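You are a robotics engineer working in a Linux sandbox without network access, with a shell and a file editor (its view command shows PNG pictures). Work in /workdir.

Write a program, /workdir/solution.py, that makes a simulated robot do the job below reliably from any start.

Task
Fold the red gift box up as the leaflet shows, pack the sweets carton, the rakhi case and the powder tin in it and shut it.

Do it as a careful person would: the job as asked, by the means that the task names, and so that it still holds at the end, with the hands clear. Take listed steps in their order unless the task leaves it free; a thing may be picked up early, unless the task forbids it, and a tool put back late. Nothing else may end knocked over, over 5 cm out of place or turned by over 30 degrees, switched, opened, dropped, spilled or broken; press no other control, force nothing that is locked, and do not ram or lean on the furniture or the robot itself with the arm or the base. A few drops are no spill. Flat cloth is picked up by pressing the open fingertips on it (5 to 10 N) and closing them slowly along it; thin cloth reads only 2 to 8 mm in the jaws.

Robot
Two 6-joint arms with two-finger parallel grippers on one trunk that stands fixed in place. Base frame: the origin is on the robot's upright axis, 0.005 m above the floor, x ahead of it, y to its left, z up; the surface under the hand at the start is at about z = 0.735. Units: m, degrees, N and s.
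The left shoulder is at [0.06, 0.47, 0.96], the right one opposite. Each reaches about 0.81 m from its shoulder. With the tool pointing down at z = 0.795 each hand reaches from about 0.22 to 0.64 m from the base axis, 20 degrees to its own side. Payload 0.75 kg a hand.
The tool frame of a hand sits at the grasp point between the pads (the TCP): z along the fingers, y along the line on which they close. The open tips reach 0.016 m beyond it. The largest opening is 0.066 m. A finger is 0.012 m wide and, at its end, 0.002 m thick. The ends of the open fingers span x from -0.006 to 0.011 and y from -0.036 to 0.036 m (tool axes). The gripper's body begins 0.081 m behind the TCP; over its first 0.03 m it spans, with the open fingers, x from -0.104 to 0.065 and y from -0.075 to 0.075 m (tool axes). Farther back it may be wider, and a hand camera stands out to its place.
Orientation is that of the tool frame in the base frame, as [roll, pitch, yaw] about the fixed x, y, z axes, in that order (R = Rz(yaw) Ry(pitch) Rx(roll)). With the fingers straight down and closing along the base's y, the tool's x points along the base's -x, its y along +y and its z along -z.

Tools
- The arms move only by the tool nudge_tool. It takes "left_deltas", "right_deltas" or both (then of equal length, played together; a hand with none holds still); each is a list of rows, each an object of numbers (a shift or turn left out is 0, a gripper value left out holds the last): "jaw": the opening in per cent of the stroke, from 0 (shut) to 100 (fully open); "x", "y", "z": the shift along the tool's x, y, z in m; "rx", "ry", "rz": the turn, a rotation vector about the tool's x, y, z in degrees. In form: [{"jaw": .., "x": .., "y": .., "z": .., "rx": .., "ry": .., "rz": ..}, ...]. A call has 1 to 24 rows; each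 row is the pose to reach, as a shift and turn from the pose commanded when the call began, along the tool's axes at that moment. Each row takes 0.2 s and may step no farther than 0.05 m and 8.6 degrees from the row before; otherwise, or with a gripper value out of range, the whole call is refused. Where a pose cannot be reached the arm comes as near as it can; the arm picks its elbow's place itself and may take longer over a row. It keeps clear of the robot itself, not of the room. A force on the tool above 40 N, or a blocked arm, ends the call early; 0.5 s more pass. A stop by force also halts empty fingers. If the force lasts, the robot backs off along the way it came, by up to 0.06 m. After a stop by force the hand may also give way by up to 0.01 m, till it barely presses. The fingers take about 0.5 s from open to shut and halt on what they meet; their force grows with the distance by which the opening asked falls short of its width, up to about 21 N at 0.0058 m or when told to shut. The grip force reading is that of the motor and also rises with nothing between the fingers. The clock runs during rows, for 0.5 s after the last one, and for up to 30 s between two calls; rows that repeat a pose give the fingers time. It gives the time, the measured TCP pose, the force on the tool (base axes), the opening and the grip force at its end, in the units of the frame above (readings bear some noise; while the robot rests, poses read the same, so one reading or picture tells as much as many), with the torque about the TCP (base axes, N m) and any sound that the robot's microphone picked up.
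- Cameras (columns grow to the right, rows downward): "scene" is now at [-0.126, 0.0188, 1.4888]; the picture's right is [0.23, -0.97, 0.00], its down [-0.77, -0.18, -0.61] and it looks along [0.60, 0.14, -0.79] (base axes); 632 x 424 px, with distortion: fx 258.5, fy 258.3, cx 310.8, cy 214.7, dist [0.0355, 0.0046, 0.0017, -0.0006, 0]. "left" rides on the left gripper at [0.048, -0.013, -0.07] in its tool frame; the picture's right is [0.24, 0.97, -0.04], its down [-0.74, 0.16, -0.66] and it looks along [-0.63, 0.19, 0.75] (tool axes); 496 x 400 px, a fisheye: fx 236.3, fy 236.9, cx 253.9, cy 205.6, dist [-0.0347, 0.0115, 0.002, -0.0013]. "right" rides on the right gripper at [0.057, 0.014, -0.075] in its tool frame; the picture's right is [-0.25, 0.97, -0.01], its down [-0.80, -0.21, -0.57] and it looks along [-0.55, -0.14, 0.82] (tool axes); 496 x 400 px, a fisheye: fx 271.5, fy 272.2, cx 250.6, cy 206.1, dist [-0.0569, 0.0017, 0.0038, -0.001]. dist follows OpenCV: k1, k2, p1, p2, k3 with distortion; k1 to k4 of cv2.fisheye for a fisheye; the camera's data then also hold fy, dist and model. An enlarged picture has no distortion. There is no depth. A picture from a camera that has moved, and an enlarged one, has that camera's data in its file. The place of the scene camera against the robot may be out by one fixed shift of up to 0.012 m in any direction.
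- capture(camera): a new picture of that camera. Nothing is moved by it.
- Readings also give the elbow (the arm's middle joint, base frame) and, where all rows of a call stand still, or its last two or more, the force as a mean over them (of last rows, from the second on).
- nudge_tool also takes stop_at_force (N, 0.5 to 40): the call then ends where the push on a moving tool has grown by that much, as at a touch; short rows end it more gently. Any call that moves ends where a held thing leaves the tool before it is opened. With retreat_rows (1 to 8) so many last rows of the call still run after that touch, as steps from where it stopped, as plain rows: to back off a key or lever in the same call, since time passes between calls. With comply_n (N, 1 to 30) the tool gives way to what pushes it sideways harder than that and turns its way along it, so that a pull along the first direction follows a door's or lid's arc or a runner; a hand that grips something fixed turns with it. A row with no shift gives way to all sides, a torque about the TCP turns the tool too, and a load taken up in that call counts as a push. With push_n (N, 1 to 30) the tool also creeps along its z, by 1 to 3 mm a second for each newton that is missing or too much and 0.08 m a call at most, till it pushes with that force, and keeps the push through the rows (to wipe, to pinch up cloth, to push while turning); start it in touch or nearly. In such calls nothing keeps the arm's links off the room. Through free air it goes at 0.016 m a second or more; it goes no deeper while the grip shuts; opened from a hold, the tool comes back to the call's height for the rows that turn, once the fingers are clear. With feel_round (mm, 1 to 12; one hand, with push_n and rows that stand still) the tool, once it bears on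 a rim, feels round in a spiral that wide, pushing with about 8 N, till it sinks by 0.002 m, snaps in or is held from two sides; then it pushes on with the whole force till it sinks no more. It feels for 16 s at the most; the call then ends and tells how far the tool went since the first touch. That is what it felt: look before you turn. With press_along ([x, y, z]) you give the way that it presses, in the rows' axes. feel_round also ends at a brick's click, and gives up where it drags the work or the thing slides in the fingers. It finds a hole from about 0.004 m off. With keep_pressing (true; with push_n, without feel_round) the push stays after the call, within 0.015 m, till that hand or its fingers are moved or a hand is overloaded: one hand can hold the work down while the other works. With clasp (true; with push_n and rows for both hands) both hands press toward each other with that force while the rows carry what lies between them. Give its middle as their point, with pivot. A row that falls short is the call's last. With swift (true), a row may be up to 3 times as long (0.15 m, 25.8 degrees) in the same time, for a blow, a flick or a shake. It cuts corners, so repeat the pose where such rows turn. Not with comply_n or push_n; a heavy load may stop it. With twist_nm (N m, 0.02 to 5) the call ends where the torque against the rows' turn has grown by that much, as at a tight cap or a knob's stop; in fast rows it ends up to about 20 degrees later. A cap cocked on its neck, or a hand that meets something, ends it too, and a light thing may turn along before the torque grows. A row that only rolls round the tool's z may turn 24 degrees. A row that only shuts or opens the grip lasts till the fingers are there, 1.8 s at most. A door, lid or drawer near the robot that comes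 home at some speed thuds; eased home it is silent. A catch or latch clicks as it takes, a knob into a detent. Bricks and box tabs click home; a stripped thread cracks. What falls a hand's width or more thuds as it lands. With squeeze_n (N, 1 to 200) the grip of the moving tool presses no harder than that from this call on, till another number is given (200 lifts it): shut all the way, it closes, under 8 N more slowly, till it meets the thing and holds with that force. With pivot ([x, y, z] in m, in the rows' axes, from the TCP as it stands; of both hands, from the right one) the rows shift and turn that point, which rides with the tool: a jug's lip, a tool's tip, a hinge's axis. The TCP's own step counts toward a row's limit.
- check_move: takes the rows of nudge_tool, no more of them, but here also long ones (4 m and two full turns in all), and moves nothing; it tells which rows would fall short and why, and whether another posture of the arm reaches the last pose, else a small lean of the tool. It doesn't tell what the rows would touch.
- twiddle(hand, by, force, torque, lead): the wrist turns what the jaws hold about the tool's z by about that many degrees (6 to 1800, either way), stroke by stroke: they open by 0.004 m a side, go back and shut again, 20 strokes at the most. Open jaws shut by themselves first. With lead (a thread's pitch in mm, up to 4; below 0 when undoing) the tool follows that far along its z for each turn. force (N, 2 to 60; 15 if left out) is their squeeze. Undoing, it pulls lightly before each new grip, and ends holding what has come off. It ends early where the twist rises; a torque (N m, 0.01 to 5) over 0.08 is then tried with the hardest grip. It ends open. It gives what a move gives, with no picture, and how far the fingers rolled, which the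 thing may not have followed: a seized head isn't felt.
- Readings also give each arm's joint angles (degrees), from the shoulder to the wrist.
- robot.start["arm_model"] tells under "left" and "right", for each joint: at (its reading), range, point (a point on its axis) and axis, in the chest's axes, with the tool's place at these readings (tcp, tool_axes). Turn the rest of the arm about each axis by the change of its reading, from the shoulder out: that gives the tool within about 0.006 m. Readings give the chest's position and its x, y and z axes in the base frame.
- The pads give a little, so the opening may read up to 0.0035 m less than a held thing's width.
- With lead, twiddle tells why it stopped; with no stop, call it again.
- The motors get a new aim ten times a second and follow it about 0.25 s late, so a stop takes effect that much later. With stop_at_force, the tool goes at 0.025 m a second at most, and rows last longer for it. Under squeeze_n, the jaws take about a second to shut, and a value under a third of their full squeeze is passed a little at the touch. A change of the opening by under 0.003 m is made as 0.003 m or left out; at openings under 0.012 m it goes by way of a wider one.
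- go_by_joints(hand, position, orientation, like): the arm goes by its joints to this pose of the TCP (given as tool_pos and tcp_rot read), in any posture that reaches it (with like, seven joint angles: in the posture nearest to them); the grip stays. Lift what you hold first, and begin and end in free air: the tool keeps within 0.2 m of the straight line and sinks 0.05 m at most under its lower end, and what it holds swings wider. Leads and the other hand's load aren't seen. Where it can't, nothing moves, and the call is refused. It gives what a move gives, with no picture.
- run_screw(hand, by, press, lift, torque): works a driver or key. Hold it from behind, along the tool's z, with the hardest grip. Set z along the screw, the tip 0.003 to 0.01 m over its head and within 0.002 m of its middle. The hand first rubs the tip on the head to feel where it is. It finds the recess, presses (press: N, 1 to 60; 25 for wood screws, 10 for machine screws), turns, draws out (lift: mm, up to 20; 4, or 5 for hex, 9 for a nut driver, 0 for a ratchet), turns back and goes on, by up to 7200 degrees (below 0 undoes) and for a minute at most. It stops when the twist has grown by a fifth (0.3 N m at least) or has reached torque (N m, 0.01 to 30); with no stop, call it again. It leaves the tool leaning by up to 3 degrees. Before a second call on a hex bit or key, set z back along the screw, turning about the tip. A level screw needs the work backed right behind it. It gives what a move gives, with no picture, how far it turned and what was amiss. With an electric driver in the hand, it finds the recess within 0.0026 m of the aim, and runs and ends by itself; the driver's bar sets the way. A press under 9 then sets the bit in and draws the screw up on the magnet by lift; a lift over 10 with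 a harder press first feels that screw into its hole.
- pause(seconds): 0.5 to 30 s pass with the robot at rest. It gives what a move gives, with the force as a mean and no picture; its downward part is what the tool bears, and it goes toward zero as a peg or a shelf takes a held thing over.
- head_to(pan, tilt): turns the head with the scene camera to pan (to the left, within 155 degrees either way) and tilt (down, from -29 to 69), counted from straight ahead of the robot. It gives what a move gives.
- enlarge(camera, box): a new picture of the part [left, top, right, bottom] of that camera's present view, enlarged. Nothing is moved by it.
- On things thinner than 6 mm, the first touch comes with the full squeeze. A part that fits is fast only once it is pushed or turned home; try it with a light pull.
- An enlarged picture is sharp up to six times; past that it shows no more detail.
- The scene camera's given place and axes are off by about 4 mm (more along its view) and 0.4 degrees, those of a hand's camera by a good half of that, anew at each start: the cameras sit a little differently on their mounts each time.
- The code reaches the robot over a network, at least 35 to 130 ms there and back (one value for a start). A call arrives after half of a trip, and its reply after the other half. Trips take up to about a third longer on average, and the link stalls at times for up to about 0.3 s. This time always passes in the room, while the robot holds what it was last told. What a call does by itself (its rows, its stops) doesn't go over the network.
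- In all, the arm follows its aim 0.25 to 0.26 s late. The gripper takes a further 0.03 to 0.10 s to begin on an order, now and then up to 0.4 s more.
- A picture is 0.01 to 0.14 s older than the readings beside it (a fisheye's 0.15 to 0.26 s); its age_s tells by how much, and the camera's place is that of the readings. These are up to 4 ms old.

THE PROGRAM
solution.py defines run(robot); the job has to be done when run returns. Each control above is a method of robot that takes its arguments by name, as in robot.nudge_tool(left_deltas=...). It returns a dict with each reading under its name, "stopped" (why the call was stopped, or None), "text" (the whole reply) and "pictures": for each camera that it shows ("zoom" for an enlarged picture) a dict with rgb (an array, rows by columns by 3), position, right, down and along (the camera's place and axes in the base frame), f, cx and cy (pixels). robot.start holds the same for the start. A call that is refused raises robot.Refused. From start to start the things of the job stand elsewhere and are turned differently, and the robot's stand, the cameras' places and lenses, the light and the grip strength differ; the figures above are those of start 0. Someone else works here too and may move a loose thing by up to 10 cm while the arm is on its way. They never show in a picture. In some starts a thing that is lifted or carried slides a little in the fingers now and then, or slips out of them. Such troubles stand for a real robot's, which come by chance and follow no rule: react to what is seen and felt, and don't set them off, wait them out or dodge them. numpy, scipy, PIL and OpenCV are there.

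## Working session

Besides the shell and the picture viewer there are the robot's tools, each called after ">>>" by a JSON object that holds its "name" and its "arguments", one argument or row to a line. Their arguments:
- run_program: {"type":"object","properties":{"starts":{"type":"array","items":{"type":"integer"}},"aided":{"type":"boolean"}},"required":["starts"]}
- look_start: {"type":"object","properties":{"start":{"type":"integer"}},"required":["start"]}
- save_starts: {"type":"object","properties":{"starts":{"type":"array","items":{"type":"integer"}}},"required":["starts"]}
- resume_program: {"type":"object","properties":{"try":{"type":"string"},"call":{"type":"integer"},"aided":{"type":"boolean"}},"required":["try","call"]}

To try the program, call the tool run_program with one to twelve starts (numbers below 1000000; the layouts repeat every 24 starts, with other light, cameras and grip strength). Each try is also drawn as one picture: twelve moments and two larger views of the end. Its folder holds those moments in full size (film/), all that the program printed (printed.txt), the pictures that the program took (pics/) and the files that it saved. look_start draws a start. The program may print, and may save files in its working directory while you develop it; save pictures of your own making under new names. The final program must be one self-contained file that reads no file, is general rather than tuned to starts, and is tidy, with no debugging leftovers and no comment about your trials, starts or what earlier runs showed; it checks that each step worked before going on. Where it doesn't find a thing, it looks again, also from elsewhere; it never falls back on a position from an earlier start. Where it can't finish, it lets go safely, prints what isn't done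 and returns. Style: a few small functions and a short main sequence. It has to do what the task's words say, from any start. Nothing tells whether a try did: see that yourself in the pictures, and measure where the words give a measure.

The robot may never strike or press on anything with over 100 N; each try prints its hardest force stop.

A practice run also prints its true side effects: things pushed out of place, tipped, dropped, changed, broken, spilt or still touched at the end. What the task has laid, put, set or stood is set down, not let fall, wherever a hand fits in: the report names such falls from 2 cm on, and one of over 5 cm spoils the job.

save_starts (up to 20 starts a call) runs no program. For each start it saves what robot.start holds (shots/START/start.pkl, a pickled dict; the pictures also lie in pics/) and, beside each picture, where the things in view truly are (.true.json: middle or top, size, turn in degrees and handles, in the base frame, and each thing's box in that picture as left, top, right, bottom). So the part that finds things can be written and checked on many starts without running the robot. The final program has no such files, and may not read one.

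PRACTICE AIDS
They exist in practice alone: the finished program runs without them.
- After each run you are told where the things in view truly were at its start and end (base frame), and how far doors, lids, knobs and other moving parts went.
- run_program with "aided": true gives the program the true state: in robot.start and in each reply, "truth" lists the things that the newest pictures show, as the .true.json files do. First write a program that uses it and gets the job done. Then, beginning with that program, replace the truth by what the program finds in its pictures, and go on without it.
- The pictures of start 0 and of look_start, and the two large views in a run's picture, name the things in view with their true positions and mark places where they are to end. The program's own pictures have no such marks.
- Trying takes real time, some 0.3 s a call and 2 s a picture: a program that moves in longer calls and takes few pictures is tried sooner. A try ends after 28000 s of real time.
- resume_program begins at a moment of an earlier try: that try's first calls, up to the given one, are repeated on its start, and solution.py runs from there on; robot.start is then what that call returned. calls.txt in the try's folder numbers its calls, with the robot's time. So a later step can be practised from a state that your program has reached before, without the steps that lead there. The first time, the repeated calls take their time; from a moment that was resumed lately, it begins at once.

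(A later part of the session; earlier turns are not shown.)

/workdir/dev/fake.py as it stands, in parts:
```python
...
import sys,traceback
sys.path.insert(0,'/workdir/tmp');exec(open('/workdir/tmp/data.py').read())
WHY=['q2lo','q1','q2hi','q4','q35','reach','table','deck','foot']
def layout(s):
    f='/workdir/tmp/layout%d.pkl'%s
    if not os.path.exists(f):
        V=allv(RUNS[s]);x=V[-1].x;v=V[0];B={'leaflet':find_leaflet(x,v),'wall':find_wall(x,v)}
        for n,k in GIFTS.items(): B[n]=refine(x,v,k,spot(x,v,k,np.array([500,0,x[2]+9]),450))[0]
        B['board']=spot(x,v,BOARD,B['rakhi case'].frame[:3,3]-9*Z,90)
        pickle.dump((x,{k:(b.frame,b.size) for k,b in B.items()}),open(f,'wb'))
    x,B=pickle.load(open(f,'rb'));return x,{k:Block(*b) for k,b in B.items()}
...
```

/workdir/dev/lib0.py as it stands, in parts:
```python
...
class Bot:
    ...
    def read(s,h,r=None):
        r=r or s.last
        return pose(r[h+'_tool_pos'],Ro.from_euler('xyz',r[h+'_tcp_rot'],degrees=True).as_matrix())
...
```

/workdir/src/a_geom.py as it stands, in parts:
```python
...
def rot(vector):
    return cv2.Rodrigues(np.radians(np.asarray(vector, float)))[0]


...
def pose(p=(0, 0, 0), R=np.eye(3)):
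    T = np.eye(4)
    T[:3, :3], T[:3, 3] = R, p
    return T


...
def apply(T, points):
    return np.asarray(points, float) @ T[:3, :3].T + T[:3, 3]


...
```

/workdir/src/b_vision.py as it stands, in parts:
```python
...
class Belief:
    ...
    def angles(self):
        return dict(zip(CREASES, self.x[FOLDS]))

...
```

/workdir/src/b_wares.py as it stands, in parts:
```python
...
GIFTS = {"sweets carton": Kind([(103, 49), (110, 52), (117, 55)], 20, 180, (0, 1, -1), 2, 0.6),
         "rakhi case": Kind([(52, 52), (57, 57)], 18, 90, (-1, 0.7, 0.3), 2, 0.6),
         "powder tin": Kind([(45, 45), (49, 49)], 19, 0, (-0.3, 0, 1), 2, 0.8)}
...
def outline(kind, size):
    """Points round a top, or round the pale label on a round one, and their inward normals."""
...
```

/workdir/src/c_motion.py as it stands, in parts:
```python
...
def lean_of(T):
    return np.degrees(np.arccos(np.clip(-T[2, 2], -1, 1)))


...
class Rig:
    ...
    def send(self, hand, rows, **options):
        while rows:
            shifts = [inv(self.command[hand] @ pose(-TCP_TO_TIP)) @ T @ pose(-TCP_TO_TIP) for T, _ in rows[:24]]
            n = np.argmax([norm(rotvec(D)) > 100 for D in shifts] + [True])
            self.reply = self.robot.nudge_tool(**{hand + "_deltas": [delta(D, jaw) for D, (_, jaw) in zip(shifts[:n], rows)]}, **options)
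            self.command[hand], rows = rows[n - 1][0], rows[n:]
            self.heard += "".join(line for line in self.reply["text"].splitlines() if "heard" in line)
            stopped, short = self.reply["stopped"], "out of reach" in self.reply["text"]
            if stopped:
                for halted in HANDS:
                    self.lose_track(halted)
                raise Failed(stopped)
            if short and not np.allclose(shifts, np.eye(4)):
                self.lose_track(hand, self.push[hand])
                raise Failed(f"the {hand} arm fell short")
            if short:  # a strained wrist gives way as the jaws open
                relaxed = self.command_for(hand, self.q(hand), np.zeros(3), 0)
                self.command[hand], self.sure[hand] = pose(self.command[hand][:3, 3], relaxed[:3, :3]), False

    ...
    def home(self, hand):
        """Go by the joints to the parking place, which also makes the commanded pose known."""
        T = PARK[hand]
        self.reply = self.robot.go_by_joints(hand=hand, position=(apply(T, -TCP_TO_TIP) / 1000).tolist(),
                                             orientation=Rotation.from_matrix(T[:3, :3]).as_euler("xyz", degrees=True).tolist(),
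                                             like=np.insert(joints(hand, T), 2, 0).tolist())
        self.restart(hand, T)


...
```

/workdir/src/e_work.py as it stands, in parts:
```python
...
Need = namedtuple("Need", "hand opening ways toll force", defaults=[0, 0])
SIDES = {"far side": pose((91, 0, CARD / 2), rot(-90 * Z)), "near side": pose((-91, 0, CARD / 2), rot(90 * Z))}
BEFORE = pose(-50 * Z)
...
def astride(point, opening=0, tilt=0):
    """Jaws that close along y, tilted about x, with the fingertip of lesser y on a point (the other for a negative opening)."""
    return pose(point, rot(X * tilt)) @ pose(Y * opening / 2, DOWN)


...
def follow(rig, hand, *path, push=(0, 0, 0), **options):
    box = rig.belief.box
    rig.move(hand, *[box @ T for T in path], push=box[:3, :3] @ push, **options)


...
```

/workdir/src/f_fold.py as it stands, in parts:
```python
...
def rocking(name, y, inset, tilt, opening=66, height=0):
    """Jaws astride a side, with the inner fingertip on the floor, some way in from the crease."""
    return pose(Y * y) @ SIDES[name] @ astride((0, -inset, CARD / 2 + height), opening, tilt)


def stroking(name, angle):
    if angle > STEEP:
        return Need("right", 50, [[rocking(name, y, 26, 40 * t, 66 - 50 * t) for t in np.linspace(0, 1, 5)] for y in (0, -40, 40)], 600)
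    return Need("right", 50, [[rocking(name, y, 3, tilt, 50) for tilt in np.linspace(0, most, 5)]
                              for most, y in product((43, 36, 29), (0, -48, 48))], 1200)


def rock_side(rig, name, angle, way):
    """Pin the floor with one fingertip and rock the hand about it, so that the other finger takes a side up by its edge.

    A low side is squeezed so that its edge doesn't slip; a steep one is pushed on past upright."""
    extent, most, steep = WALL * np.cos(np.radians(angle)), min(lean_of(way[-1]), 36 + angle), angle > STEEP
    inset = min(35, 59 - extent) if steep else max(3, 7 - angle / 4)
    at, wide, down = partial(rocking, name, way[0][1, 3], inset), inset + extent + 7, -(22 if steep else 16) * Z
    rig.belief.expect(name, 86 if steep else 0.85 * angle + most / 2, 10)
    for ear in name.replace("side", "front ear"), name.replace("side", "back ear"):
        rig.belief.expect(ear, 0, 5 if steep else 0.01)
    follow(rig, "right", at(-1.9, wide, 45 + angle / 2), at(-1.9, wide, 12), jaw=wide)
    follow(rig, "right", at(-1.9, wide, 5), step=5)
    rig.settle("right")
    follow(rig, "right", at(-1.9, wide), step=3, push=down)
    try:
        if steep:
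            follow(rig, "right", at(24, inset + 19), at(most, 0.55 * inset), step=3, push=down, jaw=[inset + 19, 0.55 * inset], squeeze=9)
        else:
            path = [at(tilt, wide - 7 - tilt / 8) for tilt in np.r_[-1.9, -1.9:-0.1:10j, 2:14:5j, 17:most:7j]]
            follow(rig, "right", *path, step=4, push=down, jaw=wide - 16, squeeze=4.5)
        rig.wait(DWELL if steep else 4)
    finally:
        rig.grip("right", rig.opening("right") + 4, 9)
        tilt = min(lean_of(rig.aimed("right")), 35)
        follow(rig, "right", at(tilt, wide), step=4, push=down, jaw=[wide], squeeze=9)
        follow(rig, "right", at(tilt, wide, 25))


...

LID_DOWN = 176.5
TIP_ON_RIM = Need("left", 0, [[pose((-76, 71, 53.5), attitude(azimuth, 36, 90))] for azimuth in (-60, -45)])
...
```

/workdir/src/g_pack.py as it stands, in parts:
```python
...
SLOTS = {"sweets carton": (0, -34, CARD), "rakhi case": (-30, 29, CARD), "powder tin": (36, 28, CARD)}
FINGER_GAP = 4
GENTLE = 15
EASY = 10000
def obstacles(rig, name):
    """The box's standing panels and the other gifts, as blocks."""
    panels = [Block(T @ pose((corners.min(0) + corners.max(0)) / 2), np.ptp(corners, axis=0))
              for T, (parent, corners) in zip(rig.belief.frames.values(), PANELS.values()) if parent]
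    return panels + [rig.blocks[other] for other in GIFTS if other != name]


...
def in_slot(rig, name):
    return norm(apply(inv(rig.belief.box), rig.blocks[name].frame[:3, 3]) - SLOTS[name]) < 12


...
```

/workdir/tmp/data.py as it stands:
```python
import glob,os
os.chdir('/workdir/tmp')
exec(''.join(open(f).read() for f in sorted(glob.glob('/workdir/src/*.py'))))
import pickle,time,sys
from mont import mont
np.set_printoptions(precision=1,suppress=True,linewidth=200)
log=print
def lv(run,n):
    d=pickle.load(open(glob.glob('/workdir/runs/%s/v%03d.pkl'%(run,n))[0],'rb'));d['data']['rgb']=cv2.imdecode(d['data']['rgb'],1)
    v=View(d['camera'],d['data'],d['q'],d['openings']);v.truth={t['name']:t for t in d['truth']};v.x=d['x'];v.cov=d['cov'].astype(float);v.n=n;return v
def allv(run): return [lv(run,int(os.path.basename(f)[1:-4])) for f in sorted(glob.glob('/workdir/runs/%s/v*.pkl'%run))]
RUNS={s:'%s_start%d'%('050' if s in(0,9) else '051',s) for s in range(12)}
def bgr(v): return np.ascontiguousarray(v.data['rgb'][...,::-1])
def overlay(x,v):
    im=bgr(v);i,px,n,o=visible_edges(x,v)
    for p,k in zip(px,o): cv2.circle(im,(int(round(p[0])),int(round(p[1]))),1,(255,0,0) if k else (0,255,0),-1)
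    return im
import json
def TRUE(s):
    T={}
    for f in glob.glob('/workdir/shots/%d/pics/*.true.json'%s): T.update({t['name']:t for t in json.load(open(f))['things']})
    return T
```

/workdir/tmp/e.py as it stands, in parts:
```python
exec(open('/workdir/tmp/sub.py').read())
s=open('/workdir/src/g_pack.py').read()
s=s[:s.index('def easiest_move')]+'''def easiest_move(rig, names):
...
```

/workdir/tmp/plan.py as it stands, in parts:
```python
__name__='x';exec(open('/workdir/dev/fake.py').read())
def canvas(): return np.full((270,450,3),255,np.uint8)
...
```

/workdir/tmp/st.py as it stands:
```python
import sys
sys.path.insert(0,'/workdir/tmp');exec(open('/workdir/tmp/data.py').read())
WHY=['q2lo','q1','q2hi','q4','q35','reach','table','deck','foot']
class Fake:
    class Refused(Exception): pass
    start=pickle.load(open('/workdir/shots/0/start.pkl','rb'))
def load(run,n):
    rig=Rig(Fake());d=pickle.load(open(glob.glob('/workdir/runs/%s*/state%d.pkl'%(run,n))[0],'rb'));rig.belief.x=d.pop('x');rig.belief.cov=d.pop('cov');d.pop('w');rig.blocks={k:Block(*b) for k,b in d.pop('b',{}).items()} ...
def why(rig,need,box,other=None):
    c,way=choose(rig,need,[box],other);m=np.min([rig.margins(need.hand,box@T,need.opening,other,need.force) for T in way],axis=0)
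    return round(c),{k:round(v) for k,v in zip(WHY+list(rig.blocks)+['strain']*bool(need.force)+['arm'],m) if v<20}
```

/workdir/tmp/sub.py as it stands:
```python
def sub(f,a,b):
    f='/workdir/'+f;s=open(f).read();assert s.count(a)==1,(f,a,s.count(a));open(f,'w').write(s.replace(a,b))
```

View /workdir/tmp/m2.png

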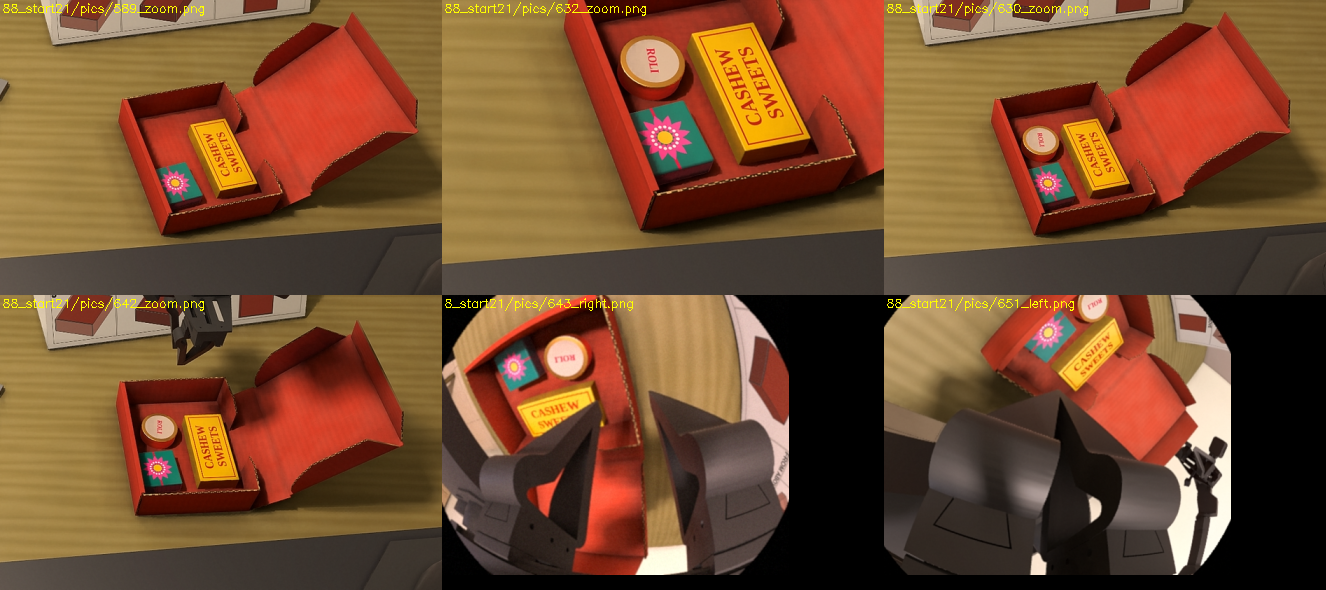

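```bash
cd /workdir && cat src/b_vision.py
```

```text
# ---------------------------------------------------------------- seeing

DECK_EDGE, DECK_TOP = 186.0, 833.0
SEEN, FOUND = 0.5, 0.38


class View:
    """A picture with its camera and the arms' readings."""

    def __init__(self, camera, picture, q, openings):
        self.camera, self.data, self.q, self.openings = camera, picture, dict(q), dict(openings)
        self.rgb = cv2.GaussianBlur(picture["rgb"].astype(np.float32), (0, 0), 0.7)
        self.red = np.clip(0.55 * np.percentile(redness(self.rgb), 98), 0.2, 0.3)
        self.votes = np.where(redness(self.rgb) > self.red, 1, -1 * (self.rgb.max(2) > 90))
        u, _, vt = np.linalg.svd(np.array([picture["right"], picture["down"], picture["along"]]).T)
        self.mount = pose(1000 * np.array(picture["position"]), u @ vt)
        if camera in HANDS:
            self.mount = inv(chain(camera, q[camera])[0]) @ self.mount

    def pixels(self, points):
        """Where points, given in the camera's axes, show."""
        x, y, z = np.moveaxis(points, -1, 0)
        model, k = self.data.get("model"), self.data.get("dist")
        if model == "fisheye":
            r = np.hypot(x, y) + 1e-9
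            t = np.minimum(np.arctan2(r, z), 1.6)
            s = t * (1 + k[0] * t ** 2 + k[1] * t ** 4 + k[2] * t ** 6 + k[3] * t ** 8) / r
            a, b = x * s, y * s
        else:
            a, b = x / np.maximum(z, 1e-3), y / np.maximum(z, 1e-3)
            if model:
                r = a * a + b * b
                s = 1 + k[0] * r + k[1] * r * r + k[4] * r ** 3
                a, b = a * s + 2 * k[2] * a * b + k[3] * (r + 2 * a * a), b * s + k[2] * (r + 2 * b * b) + 2 * k[3] * a * b
        return np.stack([self.data["f"] * a + self.data["cx"], self.data.get("fy", self.data["f"]) * b + self.data["cy"]], -1)

    def colours(self, pixels):
        return cv2.remap(self.rgb, pixels.astype(np.float32), None, cv2.INTER_LINEAR)


def redness(rgb):
    return (rgb[..., 0] - rgb[..., 1]) / (rgb[..., 0] + rgb[..., 1] + 10)


STATE = ["x", "y", "z", "pitch", "roll", "yaw"] + CREASES
BOX, FOLDS = slice(0, 6), slice(6, 20)
ERRORS = {"scene": slice(20, 26), "left": slice(26, 44), "right": slice(44, 62)}


def box_pose(x):
    """The box may be pitched up on its front edge or rolled up on its far edge."""
    return pose(x[:3], rot(Z * x[5])) @ about(75 * Y, -X * x[3]) @ about(91 * X, Y * x[4])


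def true_tip(x, hand, q):
    errors = x[ERRORS[hand]]
    return arm_base(x, hand) @ chain(hand, q + errors[12:])[0]


def arm_base(x, hand):
    return pose(SHOULDER[hand]) @ offset(x[ERRORS[hand]][6:12]) @ pose(-SHOULDER[hand])


def camera_pose(x, view):
    T = view.mount @ offset(x[ERRORS[view.camera]][:6])
    return true_tip(x, view.camera, view.q[view.camera]) @ T if view.camera in HANDS else T


def colours_at(x, view, points):
    return view.colours(view.pixels(apply(inv(camera_pose(x, view)), points)))


def grid(xs, ys, z=0.0):
    return np.stack(np.broadcast_arrays(np.asarray(xs, float)[:, None], ys, z), -1)


def edges_in_space(x):
    frames = panel_frames(box_pose(x), dict(zip(CREASES, x[FOLDS])))
    T = np.array(list(frames.values()))[EDGE_PANEL]
    return np.einsum("nij,nj->ni", T[:, :3, :3], EDGE_AT) + T[:, :3, 3], T[:, :3, :3], frames


def unhidden(x, view, points):
    """Which points the robot itself doesn't hide from a camera."""
    camera = camera_pose(x, view)
    eye = camera[:3, 3]
    rays, depth = unit(points - eye), norm(points - eye, axis=1)
    free = rays @ camera[:3, 2] > 0.55
    for hand in HANDS:
        centres, radii = arm_balls(hand, joints(hand, true_tip(x, hand, view.q[hand])), view.openings[hand])
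        along, distance = rays @ (centres - eye).T, norm(centres - eye, axis=1)
        radii = radii + 1 + 0.012 * distance
        free &= ~((distance ** 2 - along ** 2 < radii ** 2) & (along > 0) & (along < depth[:, None]) & (distance > 1.3 * radii)).any(1)
    if view.camera == "scene":
        free &= eye[0] + rays[:, 0] * (DECK_TOP - eye[2]) / rays[:, 2] > DECK_EDGE + 8
    return free


def edge_motion(x, view, free):
    """Pixels of all edge points and how they move with the free parts of the state."""
    points, back = edges_in_space(x)[0], inv(camera_pose(x, view))
    pixels = view.pixels(apply(back, points))
    J = np.zeros((len(points), 2, len(x)))
    for i in np.r_[BOX, FOLDS, ERRORS[view.camera]]:
        if free[i]:
            moved = x + 0.01 * (np.arange(len(x)) == i)
            seen = apply(back, edges_in_space(moved)[0]) if i < FOLDS.stop else apply(inv(camera_pose(moved, view)), points)
            J[:, :, i] = (view.pixels(seen) - pixels) / 0.01
    return J


def visible_edges(x, view):
    """Edge points that should show: number, pixel, outward normal, and whether no card lies behind them."""
    points, axes, frames = edges_in_space(x)
    camera = camera_pose(x, view)
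    eye, back = camera[:3, 3], inv(camera)
    rays, depth = unit(points - eye), norm(points - eye, axis=1)
    along, face = np.einsum("nij,nj->ni", axes, EDGE_ALONG), axes[:, :, 2]
    out = unit(np.cross(along, rays)) * np.sign((rays * face).sum(1))[:, None]
    aside = out * (1.2 + 2.5 * depth / view.data["f"])[:, None]
    behind_depth, behind = cast(frames, eye, unit(points + aside - eye))
    faces = np.array([T[:3, 2] for T in frames.values()])
    distinct = (behind < 0) | (abs((faces[behind] * face).sum(1)) < 0.85) & (behind_depth > depth - 15)
    index = np.flatnonzero(distinct & (cast(frames, eye, rays)[0] > depth - 4) & unhidden(x, view, points))
    points = (points + face * CARD / 2 * np.sign((out * face).sum(1))[:, None])[index]
    pixels = view.pixels(apply(back, points))
    normal = unit(view.pixels(apply(back, points + 0.1 * along[index])) - pixels)[:, ::-1] * [1, -1]
    normal *= np.sign(((view.pixels(apply(back, points + 0.1 * out[index])) - pixels) * normal).sum(1))[:, None]
    inside = ((pixels > 3) & (pixels < np.array(view.rgb.shape[1::-1]) - 4)).all(1)
    return index[inside], pixels[inside], normal[inside], behind[index][inside] < 0


def edge_strength(view, pixels, normal, outline, reach):
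    """How much each place along the normals looks like an edge of the card; 1 is just enough."""
    steps = np.arange(-reach - 3, reach + 3.01, 0.5)
    rgb = view.colours(pixels[:, None] + normal[:, None] * steps[:, None])
    red, light = redness(rgb), np.log(rgb.sum(2) + 30)
    against_table = (red[:, 4:-8] - red[:, 8:-4]) / 0.05
    against_card = abs(light[:, 4:-8] - light[:, 8:-4]) / 0.06 * (red[:, 12:] > view.red)
    strength = np.where(outline[:, None], against_table, against_card)
    return steps[6:-6], strength * (red[:, 3:-9] > view.red) * (rgb[:, 12:].max(2) > 25)


def find_edges(x, view, reach):
    """Edge points found within reach pixels of their expected place: number, normal and distance."""
    index, pixels, normal, outline = visible_edges(x, view)
    if not len(index):
        return index, normal, np.zeros(0), index
    steps, strength = edge_strength(view, pixels, normal, outline, reach)
    peak = (strength[:, 1:-1] >= strength[:, :-2]) & (strength[:, 1:-1] >= strength[:, 2:]) & (strength[:, 1:-1] > 1)
    k = (peak * np.minimum(strength, 3 + 0.1 * strength)[:, 1:-1] / (1 + (steps[1:-1] / reach) ** 2)).argmax(1) + 1
    a, b, c = (strength[np.arange(len(k)), k + i] for i in (-1, 0, 1))
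    found = peak.any(1)
    return index[found], normal[found], (steps[k] + 0.25 * (a - c) / np.minimum(a - 2 * b + c, -1e-6))[found], index


def covered_red(x, view):
    """By how many pixels the red ones in the box's silhouette outnumber the others, but for those as dark as the robot."""
    back, mask = inv(camera_pose(x, view)), np.zeros(view.votes.shape, np.uint8)
    for name, T in panel_frames(back @ box_pose(x), dict(zip(CREASES, x[FOLDS]))).items():
        cv2.fillConvexPoly(mask, np.int32(view.pixels(apply(T, PANELS[name][1])).round()), 1)
    return view.votes[mask > 0].sum()


def evidence(x, views):
    """How well the views, first the head's, bear a state out: what shows counts for it, what is missing against it."""
    edges = [find_edges(x, view, 4) for view in views]
    return covered_red(x, views[0]) / 300 + sum(len(found) - 0.45 * len(expected) for found, _, _, expected in edges)


def sweep(*names, **fixed):
    """All the ways in which some creases may stand."""
    return [dict(zip(names, angles), **fixed) for angles in product(range(90, -4, -3 * len(names))[::-1], repeat=len(names))]


def with_angles(x, angles):
    return np.array([angles.get(name, value) for name, value in zip_longest(STATE, x)])


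def likeliest(x, options, views):
    """Options for some creases' angles, in the order in which the views bear them out."""
    return sorted(options, key=lambda option: -evidence(with_angles(x, option), views))


def locate(x, view, turns, reach):
    """The state with the box moved and turned to where its silhouette best covers red."""
    eye, half, cell = camera_pose(x, view)[:3, 3], 380, 4
    steps = np.arange(-half - reach, half + reach, cell)
    red = np.clip(redness(colours_at(x, view, x[:3] + grid(steps, steps))), 0.1, 0.4)
    matches = []
    for turn in turns:
        mask = np.zeros((2 * half // cell,) * 2, np.float32)
        for name, T in panel_frames(box_pose(x) @ pose(R=rot(Z * turn)), dict(zip(CREASES, x[FOLDS]))).items():
            rays = apply(T, PANELS[name][1]) - eye
            shadow = eye + rays * (x[2] - eye[2]) / rays[:, 2:] - x[:3]
            cv2.fillConvexPoly(mask, np.round((shadow[:, 1::-1] + half) / cell).astype(np.int32), 1)
        band = cv2.dilate(mask, np.ones((11, 11))) - mask
        _, score, _, (j, i) = cv2.minMaxLoc(cv2.matchTemplate(red, mask / mask.sum() - band / band.sum(), cv2.TM_CCORR))
        matches.append((score, i * cell - reach, j * cell - reach, turn))
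    moved = x.copy()
    moved[[0, 1, 5]] += max(matches)[1:]
    return moved


class Belief:
    """Mean and covariance of the box's pose, its creases' angles and the errors of the cameras and the arms."""

    def __init__(self):
        arm = [2, 2, 2, 0.25, 0.25, 0.25, 3, 3, 3, 0.4, 0.4, 0.4, 0.5, 0.6, 0.6, 3, 2.5, 3]
        self.x = np.r_[450, 0, 735, np.zeros(59)]
        self.cov = np.diag(np.square([30, 30, 10, 0.01, 0.01, 5] + [0.01] * 14 + [7, 7, 8, 0.4, 0.4, 0.4] + arm + arm))

    @property
    def box(self):
        return pose(self.x[:3], rot(Z * self.x[5]))

    @property
    def frames(self):
        return panel_frames(box_pose(self.x), self.angles)

    @property
    def angles(self):
        return dict(zip(CREASES, self.x[FOLDS]))

    def expect(self, name, angle, spread):
        i = STATE.index(name)
        self.x[i], self.cov[i], self.cov[:, i] = angle, 0, 0
        self.cov[i, i] = spread ** 2

    def loosen(self, shift, turn, hands=()):
        """Allow for the box having slid, its creases having crept and some arms having taken another posture."""
        self.cov[[0, 1, 5], [0, 1, 5]] += np.square([shift, shift, turn])
        self.cov[FOLDS, FOLDS] += 0.3 * np.diag(self.x[FOLDS] > 5)
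        for hand in hands:
            i = np.r_[ERRORS[hand]][6:]
            self.cov[i, i] += np.square([0.3] * 3 + [0.02] * 3 + [0.05, 0.05, 0.05, 0.15, 0.15, 0.15])

    def fit(self, views, reaches, start=None):
        """The state that best explains the views, its covariance, and the share of expected edges that were found."""
        x = (self.x if start is None else start).copy()
        prior, free = inv(self.cov), np.diag(self.cov) > 0.011 ** 2
        motions = [edge_motion(x, view, free) for view in views]
        for reach in reaches:
            found = [find_edges(x, view, reach) for view in views]
            J = np.concatenate([np.einsum("nk,nkp->np", f[1], motion[f[0]]) for f, motion in zip(found, motions)])
            miss, step = np.concatenate([f[2] for f in found]), np.zeros(len(x))
            for scale in np.maximum(0.5, reach * np.array([0.6, 0.4, 0.25, 0.15, 0.15])):
                weight = 1 / (1 + ((miss - J @ step) / scale) ** 2) ** 2 / (3 * scale) ** 2
                information = prior + J.T @ (J * weight[:, None])
                step = np.linalg.solve(information, prior @ (self.x - x) + J.T @ (weight * miss))
            x += step
            if abs(step).max() > 3:
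                motions = [edge_motion(x, view, free) for view in views]
        return x, inv(information), (abs(miss - J @ step) < 1.2).sum() / (sum(len(f[3]) for f in found) + 5)

    def update(self, views, doubts=(), enough=SEEN):
        """Take in new views; returns the share of edges found. A doubt is a crease that may stand anyhow, or a list of options."""
        start = self.fit(views[:1], (30, 15, 8, 4))[0]
        x, cov, share = self.fit(views, (24, 16, 10, 5, 3, 2), start)
        for doubt in doubts:
            options = likeliest(x, sweep(doubt) if doubt in CREASES else doubt, views)
            for option in options[:1 + len(options) // 64]:
                if abs(with_angles(x, option) - x).max() > 4:
                    guess = deepcopy(self)
                    for name, angle in option.items():
                        guess.expect(name, angle, 8)
                    fitted = guess.fit(views, (16, 10, 5, 3, 2), with_angles(x, option))
                    if evidence(fitted[0], views) > evidence(x, views) + 3:
                        self.x, self.cov, (x, cov, share) = guess.x, guess.cov, fitted
        if share > enough:
            self.x, self.cov = x, cov
        return share
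```

```bash
cd /workdir && sed -n 1,45p src/b_wares.py; for r in runs/083_* runs/082_*; do grep "look" $r/log.txt | tail -1 | grep -o "back [0-9/.?]* lid [0-9/.?]*"; done; grep -h found runs/086*/log.txt | tail -3; for r in runs/083_*; do grep -h found $r/log.txt | tail -1; done; ./rs - 2 1
```

```text
# A kind of thing is known by the outline of its top, inside which a weighted sum of red, green and blue is the higher.
Kind = namedtuple("Kind", "sizes height symmetry tint cell enough")
GIFTS = {"sweets carton": Kind([(103, 49), (110, 52), (117, 55)], 20, 180, (0, 1, -1), 2, 0.6),
         "rakhi case": Kind([(52, 52), (57, 57)], 18, 90, (-1, 0.7, 0.3), 2, 0.6),
         "powder tin": Kind([(45, 45), (49, 49)], 19, 0, (-0.3, 0, 1), 2, 0.8)}
BOARD = Kind(list(product((266, 280, 294), (141, 151, 161))), 9, 180, (-1.5, -0.5, 2.4), 3, 0.45)
TIN_LABEL = 0.82
LEAFLET, LEAFLET_LEAN = np.array([120, 424, 400]), 30


def tint_at(x, view, kind, points):
    """The measure by which a kind of top stands out; a glossy one may also glare white."""
    rgb = colours_at(x, view, points)
    return rgb @ kind.tint + 2 * np.maximum(rgb.min(-1) - 215, 0)


def outline(kind, size):
    """Points round a top, or round the pale label on a round one, and their inward normals."""
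    if not kind.symmetry:
        out = np.array([rot(Z * angle)[0] for angle in range(0, 360, 6)])
        return out * size[0] / 2 * TIN_LABEL, -out
    corners = np.array([(1, 1, 0), (-1, 1, 0), (-1, -1, 0), (1, -1, 0), (1, 1, 0)]) * [*size[:2], 0] / 2
    rows = np.array([(a + unit(b - a) * t, np.cross(Z, unit(b - a)))
                     for a, b in zip(corners, corners[1:]) for t in np.arange(2, norm(b - a) - 1, 2)])
    return rows[:, 0], rows[:, 1]


def match_outline(tint, cell, shapes, turns):
    """Where on a map one of some outlines best follows its steps: score, shift from the middle, turn and number of the outline."""
    slope = np.nan_to_num(np.dstack(np.gradient(cv2.GaussianBlur(tint.astype(np.float32), (3, 3), 0))))
    slope /= norm(slope, axis=2, keepdims=True) + 5
    half = int(max(norm(points, axis=1).max() for points, _ in shapes) / cell) + 1
    matches = []
    for (k, (points, normals)), turn in product(enumerate(shapes), turns):
        template, R = np.zeros((2 * half + 1, 2 * half + 1, 2), np.float32), rot(Z * turn)[:2]
        np.add.at(template, tuple(np.round(R @ points.T / cell + half).astype(int)), normals @ R.T / len(points))
        _, score, _, (j, i) = cv2.minMaxLoc(cv2.matchTemplate(slope, template, cv2.TM_CCORR))
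        matches.append((score, [(i + half - len(tint) // 2) * cell, (j + half - len(tint) // 2) * cell, 0], turn, k))
    return max(matches)


def map_points(centre, reach, cell):
    steps = np.arange(-(reach // cell), reach // cell + 1) * cell
    return centre + grid(steps, steps)
back 88/87.7 lid 92/93.1
back 88/87.7 lid 91/92.6
back 89/87.6 lid 90/91.1
back 88/87.7 lid 91/91.7
back 88/87.7 lid 91/92.3
back 87/87.7 lid 92/92.6
back 88/87.7 lid 91/92.1
back 89/87.7 lid 91/92.6
  found 635 s [ -3. -34.   2.] true s[ -2 -34  11]-0/0 r[-32  25  11]-91/0 p[34 30 11]-54/0
  found 636 r [-31.  25.   2.] true s[ -2 -34  11]-0/0 r[-32  25  11]-91/0 p[34 30 11]-54/0
  found 637 p [34. 30.  2.] true s[ -2 -34  11]-0/0 r[-32  25  11]-91/0 p[34 30 11]-54/0
  found 661 p [34. 28.  2.] true s[ -7 -33  11]0/0 r[-39  31   9]-90/0 p[30 29 10]-165/0
  found 614 p [37. 26.  2.] true s[ -4 -32  11]179/0 r[-29  32  11]-90/0 p[37 29 12]142/0
  found 642 p [35. 30.  2.] true s[ -2 -36  12]179/0 r[-32  28  10]-91/0 p[34 26 11]107/0
  found 629 p [35. 30.  2.] true s[ -1 -35  13]179/0 r[-32  31  12]90/0 p[34 28 12]-102/0
  found 568 p [36. 28.  2.] true s[  8 -33   9]0/0 r[-22  31   9]-180/0 p[44 31 10]28/0
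  found 589 p [36. 24.  2.] true s[ -2 -36  12]-0/0 r[-34  26  11]-0/0 p[36 23 12]-60/0
```

>>> {"name": "run_program", "arguments": {
  "starts": [20],
  "aided": true
}}

```text
start 20: the program ran to its end; ended at 151 s after 86 calls; force stops 0; side effects: none; picture: runs/089_start20/film.png
truly, at the start (base frame, m): red gift box middle [0.384, 0.011, 0.738], turned -166.0 degrees; sweets carton middle [0.43, 0.368, 0.755], turned 118.0 degrees; red gift box inside top [0.384, 0.01, 0.739], turned -166.0 degrees; rakhi case middle [0.363, 0.305, 0.755], turned 52.0 degrees; powder tin middle [0.292, 0.283, 0.756], turned 152.0 degrees; red gift box right side middle [0.27, -0.018, 0.738], turned to -0.0 degrees (shut 90.0, open 0.0); red gift box right front ear middle [0.245, 0.08, 0.738], turned to -0.0 degrees (shut 90.0, open 0.0); red gift box right back ear middle [0.295, -0.115, 0.738], turned to 0.0 degrees (shut 90.0, open 0.0); red gift box front wall middle [0.358, 0.109, 0.738], turned to -0.0 degrees (shut 90.0, open 0.0); red gift box wall top middle [0.351, 0.136, 0.738], turned to -0.0 degrees (shut 90.0, open 0.0); red gift box back wall middle [0.409, -0.086, 0.738], turned to -0.0 degrees (shut 90.0, open 0.0); red gift box inner wall middle [0.344, 0.163, 0.738], turned to -0.0 degrees (shut 90.0, open 0.0); red gift box left side middle [0.497, 0.04, 0.738], turned to -0.0 degrees (shut 90.0, open 0.0); red gift box right lid wing middle [0.329, -0.211, 0.738], turned to 0.0 degrees (shut 90.0, open 0.0); red gift box left front ear middle [0.471, 0.139, 0.738], turned to -0.0 degrees (shut 90.0, open 0.0); red gift box lid middle [0.433, -0.18, 0.738], turned to 0.0 degrees (shut 90.0, open 0.0)
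truly, at the end (base frame, m): red gift box middle [0.389, 0.015, 0.738], turned -166.0 degrees; sweets carton middle [0.43, 0.368, 0.755], turned 118.0 degrees; red gift box inside top [0.389, 0.014, 0.739], turned -166.0 degrees; rakhi case middle [0.363, 0.305, 0.755], turned 52.0 degrees; powder tin middle [0.292, 0.283, 0.756], turned 152.0 degrees; red gift box right side middle [0.282, -0.012, 0.756], turned to 41.3 degrees (shut 90.0, open 0.0); red gift box right front ear middle [0.257, 0.087, 0.755], turned to -0.0 degrees (shut 90.0, open 0.0); red gift box right back ear middle [0.306, -0.109, 0.755], turned to -0.0 degrees (shut 90.0, open 0.0); red gift box front wall middle [0.364, 0.113, 0.738], turned to 0.1 degrees (shut 90.0, open 0.0); red gift box back wall middle [0.413, -0.083, 0.738], turned to -0.0 degrees (shut 90.0, open 0.0); red gift box wall top middle [0.358, 0.14, 0.738], turned to 0.0 degrees (shut 90.0, open 0.0); red gift box right lid wing middle [0.333, -0.206, 0.738], turned to 0.0 degrees (shut 90.0, open 0.0); red gift box inner wall middle [0.351, 0.167, 0.738], turned to 0.0 degrees (shut 90.0, open 0.0); red gift box lid middle [0.437, -0.177, 0.738], turned to 0.0 degrees (shut 90.0, open 0.0); red gift box left side middle [0.503, 0.043, 0.738], turned to 0.1 degrees (shut 90.0, open 0.0); red gift box left front ear middle [0.478, 0.142, 0.738], turned to 0.0 degrees (shut 90.0, open 0.0)
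truly, parts that move: red gift box right side turns from 90 (shut) to 0 (open) degrees: -0 at the start, -0 to 75.3 on the way, 41.3 at the end; red gift box right front ear turns from 90 (shut) to 0 (open) degrees: -0 at the start, -0 to -0 on the way, -0 at the end; red gift box right back ear turns from 90 (shut) to 0 (open) degrees: 0 at the start, 0 to 0 on the way, -0 at the end; red gift box front wall turns from 90 (shut) to 0 (open) degrees: -0 at the start, -0 to 0.1 on the way, 0.1 at the end; red gift box wall top turns from 90 (shut) to 0 (open) degrees: -0 at the start, -0 to -0 on the way, 0 at the end; red gift box back wall turns from 90 (shut) to 0 (open) degrees: -0 at the start, -0 to 0.1 on the way, -0 at the end; red gift box inner wall turns from 90 (shut) to 0 (open) degrees: -0 at the start, -0 to -0 on the way, 0 at the end; red gift box left side turns from 90 (shut) to 0 (open) degrees: -0 at the start, -0 to 0.1 on the way, 0.1 at the end
```

```bash
cd /workdir && ./lg 089 | cut -c1-200 | tail -22; cat > tmp/a3.py <<'E'
exec(open('/workdir/tmp/st.py').read())
n=sorted(int(f.split('state')[-1][:-4]) for f in glob.glob('/workdir/runs/089*/state*'))[-1]
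rig=load('089',n);b=rig.belief;print(b.x[[0,1,5]],b.angles['near side'])
for a in (0,41,50):
    N=stroking('near side',a)
    for k,w in enumerate(N.ways): print(a,round(w[0][1,3]),round(lean_of(w[-1])),why(rig,N._replace(ways=[w]),b.box),why(rig,N._replace(ways=[w],force=16),b.box))
print('far',why(rig,stroking('far side',0),b.box))
for a in (35,44,50,55,60,70,85):
    g=pose()@SIDES['near side']@pose(R=rot(X*min(a-90,-3)))@astride(25*Z)
    print(a,[why(rig,Need('right',36,[[pose(Y*y)@g@BEFORE,pose(Y*y)@g]]),b.box) for y in (0,-50)])
E
python3 tmp/a3.py; awk '{print $1,$4}' runs/088_start20/calls.txt | sed -n 80,135p | tr '\n' ';' | sed 's/nudge_tool/n/g; s/enlarge/E/g; s/capture/C/g; s/go_by_joints/GO/g'
```

```text
== saved 33 next step 1 t=48
 look 36 0.94 [386.4 10.4 14.3] (384, 11, 738, 14, 0) 
 wait [-83.8 -47.1 2.3] [-128.7 -47.1 34.9] w55.5 F2.9 [-3 -5 14]
 45 peak {ns 43} (384, 12, 738, 14, 0)
 look 52 0.89 [389. 12.1 14.1] (386, 13, 738, 14, 0) ns 24/20.4
 wait [-125.5 -46.4 28.3] [-89.6 -46.4 2.3] w44.3 F7.6 [ -8 -10 14]
 61 peak {ns 59} (387, 15, 738, 14, 0)
 look 67 0.72 [390.4 13.4 14. ] (388, 14, 738, 14, 0) ns 33/31.0
 wait [-119.2 -48.2 23.4] [-89.3 -48.2 1.7] w36.9 F0.1 [ -9 -12 12]
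 76 peak {ns 75} (388, 15, 738, 14, 0)
 look 83 0.77 [391.9 13.9 13.9] (389, 15, 738, 14, 0) ns 43/41.3
 slide [397.6 -44.2] 5
 !! 85 right hand out of reach, approached as fas the arm can row 14 (row 14 the arm would meet the robots body; short by 0.016 m and 1.0 degrees)
MISHAP the right arm fell short [make_room, slide, slide, approach, travel, move, send2, send0, send]
== saved 85 mishap t=151
 86 end {front 0, rim 0, inner 0, back 0, lid 0, fs 0, ffe 0, ns 41, nfe 0, nbe 0, nwing 0} (389, 15, 738, 14, 0)
[391.9  13.9  13.9] 43.37325708592436
0 0 43 (1391870, {'q2lo': -30, 'q1': -74, 'q4': 8, 'reach': -39, 'deck': 16}) (1392568, {'q2lo': -30, 'q1': -74, 'q4': 8, 'reach': -39, 'deck': 16, 'strain': 16})
0 -48 43 (43972, {'q2lo': 9, 'q1': -9}) (43972, {'q2lo': 9, 'q1': -9})
0 48 43 (5013471, {'q2lo': -30, 'q1': -72, 'q4': 11, 'reach': -133, 'deck': 6}) (5021623, {'q2lo': -30, 'q1': -72, 'q4': 11, 'reach': -133, 'deck': 6, 'strain': 5})
0 0 36 (193917, {'q2lo': -7, 'q1': -29, 'reach': 15, 'deck': 16}) (194615, {'q2lo': -7, 'q1': -29, 'reach': 15, 'deck': 16, 'strain': 16})
0 -48 36 (0, {}) (0, {})
0 48 36 (2135761, {'q2lo': -30, 'q1': -66, 'q4': 19, 'reach': -81, 'deck': 6}) (2143913, {'q2lo': -30, 'q1': -66, 'q4': 19, 'reach': -81, 'deck': 6, 'strain': 5})
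0 0 29 (1495, {'q2lo': 18, 'q1': 17, 'deck': 16}) (2193, {'q2lo': 18, 'q1': 17, 'deck': 16, 'strain': 16})
0 -48 29 (0, {}) (0, {})
0 48 29 (975933, {'q2lo': -30, 'q1': -61, 'reach': -29, 'deck': 6}) (984086, {'q2lo': -30, 'q1': -61, 'reach': -29, 'deck': 6, 'strain': 5})
41 0 43 (1391870, {'q2lo': -30, 'q1': -74, 'q4': 8, 'reach': -39, 'deck': 16}) (1392568, {'q2lo': -30, 'q1': -74, 'q4': 8, 'reach': -39, 'deck': 16, 'strain': 16})
41 -48 43 (43972, {'q2lo': 9, 'q1': -9}) (43972, {'q2lo': 9, 'q1': -9})
41 48 43 (5013471, {'q2lo': -30, 'q1': -72, 'q4': 11, 'reach': -133, 'deck': 6}) (5021623, {'q2lo': -30, 'q1': -72, 'q4': 11, 'reach': -133, 'deck': 6, 'strain': 5})
41 0 36 (193917, {'q2lo': -7, 'q1': -29, 'reach': 15, 'deck': 16}) (194615, {'q2lo': -7, 'q1': -29, 'reach': 15, 'deck': 16, 'strain': 16})
41 -48 36 (0, {}) (0, {})
41 48 36 (2135761, {'q2lo': -30, 'q1': -66, 'q4': 19, 'reach': -81, 'deck': 6}) (2143913, {'q2lo': -30, 'q1': -66, 'q4': 19, 'reach': -81, 'deck': 6, 'strain': 5})
41 0 29 (1495, {'q2lo': 18, 'q1': 17, 'deck': 16}) (2193, {'q2lo': 18, 'q1': 17, 'deck': 16, 'strain': 16})
41 -48 29 (0, {}) (0, {})
41 48 29 (975933, {'q2lo': -30, 'q1': -61, 'reach': -29, 'deck': 6}) (984086, {'q2lo': -30, 'q1': -61, 'reach': -29, 'deck': 6, 'strain': 5})
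50 0 40 (3252232, {'q2lo': -30, 'q1': -75, 'q4': 11, 'reach': -103}) (3252232, {'q2lo': -30, 'q1': -75, 'q4': 11, 'reach': -103})
50 -40 40 (1382156, {'q2lo': -30, 'q1': -76, 'q4': 9, 'reach': -33}) (1382156, {'q2lo': -30, 'q1': -76, 'q4': 9, 'reach': -33})
50 40 40 (9481613, {'q2lo': -30, 'q1': -74, 'q4': 13, 'reach': -178}) (9481683, {'q2lo': -30, 'q1': -74, 'q4': 13, 'reach': -178})
far (4242494, {'q2lo': -30, 'q1': -54, 'q35': 10, 'reach': -128})
35 [(699423, {'table': -1, 'deck': -63}), (699423, {'table': -1, 'deck': -63})]
44 [(279497, {'deck': -40}), (216386, {'deck': -35})]
50 [(210757, {'deck': -35}), (107138, {'deck': -22})]
55 [(153691, {'deck': -29}), (71730, {'deck': -17})]
60 [(101882, {'deck': -22}), (41745, {'deck': -10})]
70 [(21557, {'deck': -3}), (4678, {'deck': 8})]
85 [(0, {}), (0, {})]
80 n;81 n;82 n;83 n;84 n;85 n;86 pause;87 n;88 n;89 n;90 n;91 n;92 E;93 C;94 n;95 n;96 n;97 n;98 n;99 n;100 GO;101 n;102 E;103 C;104 n;105 n;106 n;107 n;108 n;109 n;110 GO;111 n;112 E;113 C;114 n;115 n;116 n;117 n;118 n;119 n;120 GO;121 n;122 E;123 C;124 n;125 n;126 n;127 n;128 n;129 n;130 GO;131 n;132 E;133 C;134 n;135 n;
```

```bash
cd /workdir && python3 - <<'E'
exec(open('tmp/sub.py').read())
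sub('src/f_fold.py','''        return Need("right", 50, [[rocking(name, y, 26, 40 * t, 66 - 50 * t) for t in np.linspace(0, 1, 5)] for y in (0, -40, 40)], 600)
''','''        return Need("right", 50, [[rocking(name, y, 26, most * t, 66 - 50 * t) for t in np.linspace(0, 1, 5)]
                                  for most, y in product((40, 30, 20), (0, -44, 44))], 1200)
''')
sub('src/f_fold.py','''            follow(rig, "right", at(24, inset + 19), at(most, 0.55 * inset), step=3, push=down, jaw=[inset + 19, 0.55 * inset], squeeze=9)
''','''            jaws = [inset + 19, 0.53 * inset / np.sin(np.radians(33 + most))]
            follow(rig, "right", at(min(most, 24), jaws[0]), at(most, jaws[1]), step=3, push=down, jaw=jaws, squeeze=9)
''')
sub('src/f_fold.py','LID_DOWN = 176.5','LID_DOWN = 177.5')
sub('src/g_pack.py','''    return norm(apply(inv(rig.belief.box), rig.blocks[name].frame[:3, 3]) - SLOTS[name]) < 12
''','''    """Whether a gift lies in its slot, clear of where the lid's flap comes down."""
    frame = inv(rig.belief.box) @ rig.blocks[name].frame
    foremost = apply(frame, outline(GIFTS[name], rig.blocks[name].size)[0])[:, 1].max()
    return norm(frame[:3, 3] - SLOTS[name]) < 10 and foremost < BEHIND_FLAP
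''')
sub('src/g_pack.py','FINGER_GAP = 4\n','BEHIND_FLAP = 62\nFINGER_GAP = 4\n')
sub('tmp/data.py',"for s in range(12)}","for s in range(12)}|{19:'086_start19',20:'089_start20'}")
sub('dev/fake.py',"V=allv(RUNS[s]);x=V[-1].x;v=V[0];","V=[v for v in allv(RUNS[s]) if s<12 or v.n<=33];x=V[-1].x;v=V[0];")
E
./dry "20 0 5" "19 9 6"; ./rs - 99 3
```

```text
Traceback (most recent call last):
 File "/workdir/dev/fake.py", line 60, in <module>
 for s in sys.argv[1:]: dry(s,*layout(int(s)))
 ~~~^^^^^^^^^^^^^^^^^^^
 File "/workdir/dev/fake.py", line 56, in dry
 for w,step,_ in STEPS[1:]: step(rig)
 ~~~~^^^^^
 File "<string>", line 1526, in shut
 File "<string>", line 1498, in tuck
 File "<string>", line 1128, in make_room
 File "/workdir/dev/fake.py", line 40, in slide
 def slide(rig,goal,g): _s(rig,goal,g);OUT.append('%s>%s'%(traceback.extract_stack()[-3].name,rig.belief.x[[0,1,5]].round().astype(int)))
 ~~^^^^^^^^^^^^
 File "<string>", line 1085, in slide
 File "<string>", line 1051, in approach
 File "<string>", line 846, in travel
 File "<string>", line 811, in move
 File "/workdir/dev/fake.py", line 25, in send
 c,rad=arm_balls(hand,joints(hand,T),rig.opening(hand));m.append((min((b.distance(c)-rad).min() for b in obstacles(rig,'')[:14])+4,'BOX'))
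 ~~~~~~~~~^^^^^^^^
 File "<string>", line 1548, in obstacles
KeyError: 'sweets carton'
Traceback (most recent call last):
 File "/workdir/dev/fake.py", line 60, in <module>
 for s in sys.argv[1:]: dry(s,*layout(int(s)))
 ~~~^^^^^^^^^^^^^^^^^^^
 File "/workdir/dev/fake.py", line 56, in dry
 for w,step,_ in STEPS[1:]: step(rig)
 ~~~~^^^^^
 File "<string>", line 1526, in shut
 File "<string>", line 1498, in tuck
 File "<string>", line 1128, in make_room
 File "/workdir/dev/fake.py", line 40, in slide
 def slide(rig,goal,g): _s(rig,goal,g);OUT.append('%s>%s'%(traceback.extract_stack()[-3].name,rig.belief.x[[0,1,5]].round().astype(int)))
 ~~^^^^^^^^^^^^
 File "<string>", line 1085, in slide
 File "<string>", line 1051, in approach
 File "<string>", line 846, in travel
 File "<string>", line 811, in move
 File "/workdir/dev/fake.py", line 25, in send
 c,rad=arm_balls(hand,joints(hand,T),rig.opening(hand));m.append((min((b.distance(c)-rad).min() for b in obstacles(rig,'')[:14])+4,'BOX'))
 ~~~~~~~~~^^^^^^^^
 File "<string>", line 1548, in obstacles
KeyError: 'sweets carton'
```

```bash
cd /workdir && python3 - <<'E'
exec(open('tmp/sub.py').read())
sub('src/g_pack.py','[rig.blocks[other] for other in GIFTS if other != name]','[block for other, block in rig.blocks.items() if other in GIFTS and other != name]')
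E
./dry "20 0 5" "19 9 6" 2>&1 | cut -c1-600; ./rs - 99 3
```

```text
20 [386 10 14] raise_sides>[379 -38 -2] bring_in_left>[368 -181 16] turn_ears>[411 -189 37] raise_front>[417 -177 28] roll_inner_wall>[457 -173 27] turn_ears>[455 -165 20] raise_back>[366 -175 8] (s2) rton:l0[280 20] (s0) rton:r0 (r2) case:l0[280 -40] (r0) case:r0 (p4) tin:l0[280 -20] (p1) tin:r0 tuck>[391 -175 1] t=925 cpu=34
 r q4 turn_ears/bend/crease -6; r q4 bend/crease/grip -6; r q4 bend/crease/withdraw -1; l q4 lock_front/raise_front/take_inner_wall -24; l q4 lock_front/raise_front -3; r q35 bend/approach/travel -1; r q35 crease_lid/bend 0
0 [388 -143 10] raise_sides>[402 -163 10] bring_in_left>[381 -204 3] roll_inner_wall>[393 -208 -10] raise_back>[331 -270 12] (s2) rton:l0[300 -40] (s0) rton:r0 (r2) case:l0[280 -20] (r0) case:r0 (p4) tin:l0[280 20] (p1) tin:r0 tuck>[367 -257 1] t=880 cpu=24
 l BOX turn_ears/park/travel 0
5 [457 -98 20] raise_sides>[402 -135 9] bring_in_left>[421 -219 28] roll_inner_wall>[461 -185 28] turn_ears>[442 -199 19] raise_back>[440 -231 -6] (s2) rton:l0[320 -20] (s0) rton:r0 (r2) case:l0[320 -20] (r0) case:r0 (p5) tin:l0[320 0] (p2) tin:r12 t=874 cpu=32
 r arm turn_ears/bend/crease -6; l q4 lock_front/raise_front/take_inner_wall -14; l BOX crease_lid/park/travel 0
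19 [350 -157 -32] bring_in_left>[382 -193 -12] raise_back>[315 -153 11] (s2) rton:l0[320 0] (s0) rton:r0 (r3) case:l0[320 0] (r1) case:r12 (p9) tin:l0[320 0] (p7) tin:r12 tuck>[381 -184 5] t=816 cpu=35
 r q4 calibrate/travel -6
9 [403 -357 -12] raise_sides>[419 -334 -24] bring_in_left>[343 -320 0] roll_inner_wall>[372 -261 -9] raise_back>[360 -262 13] (s4217) (r2) case:r25 (s91) (p3) tin:r12 (s20) rton:l12[440 0] (s17) rton:r12 tuck>[377 -251 5] t=828 cpu=32
 r q4 calibrate/travel -7; r arm turn_ears/bend/crease -1
6 [383 -213 -42] bring_in_left>[392 -216 -10] raise_back>[328 -272 13] (s2714) (r3) case:l12[280 -20] (s2714) (r0) case:r0 (s2738) (p7) tin:l0[280 -40] (s2738) (p5) tin:r12 (s2738) DRAW (s28) rton:l25[280 -40] (s24) rton:r12 tuck>[364 -262 -1] t=844 cpu=23
 r q4 calibrate/travel -9; l BOX turn_ears/park/travel 0
```

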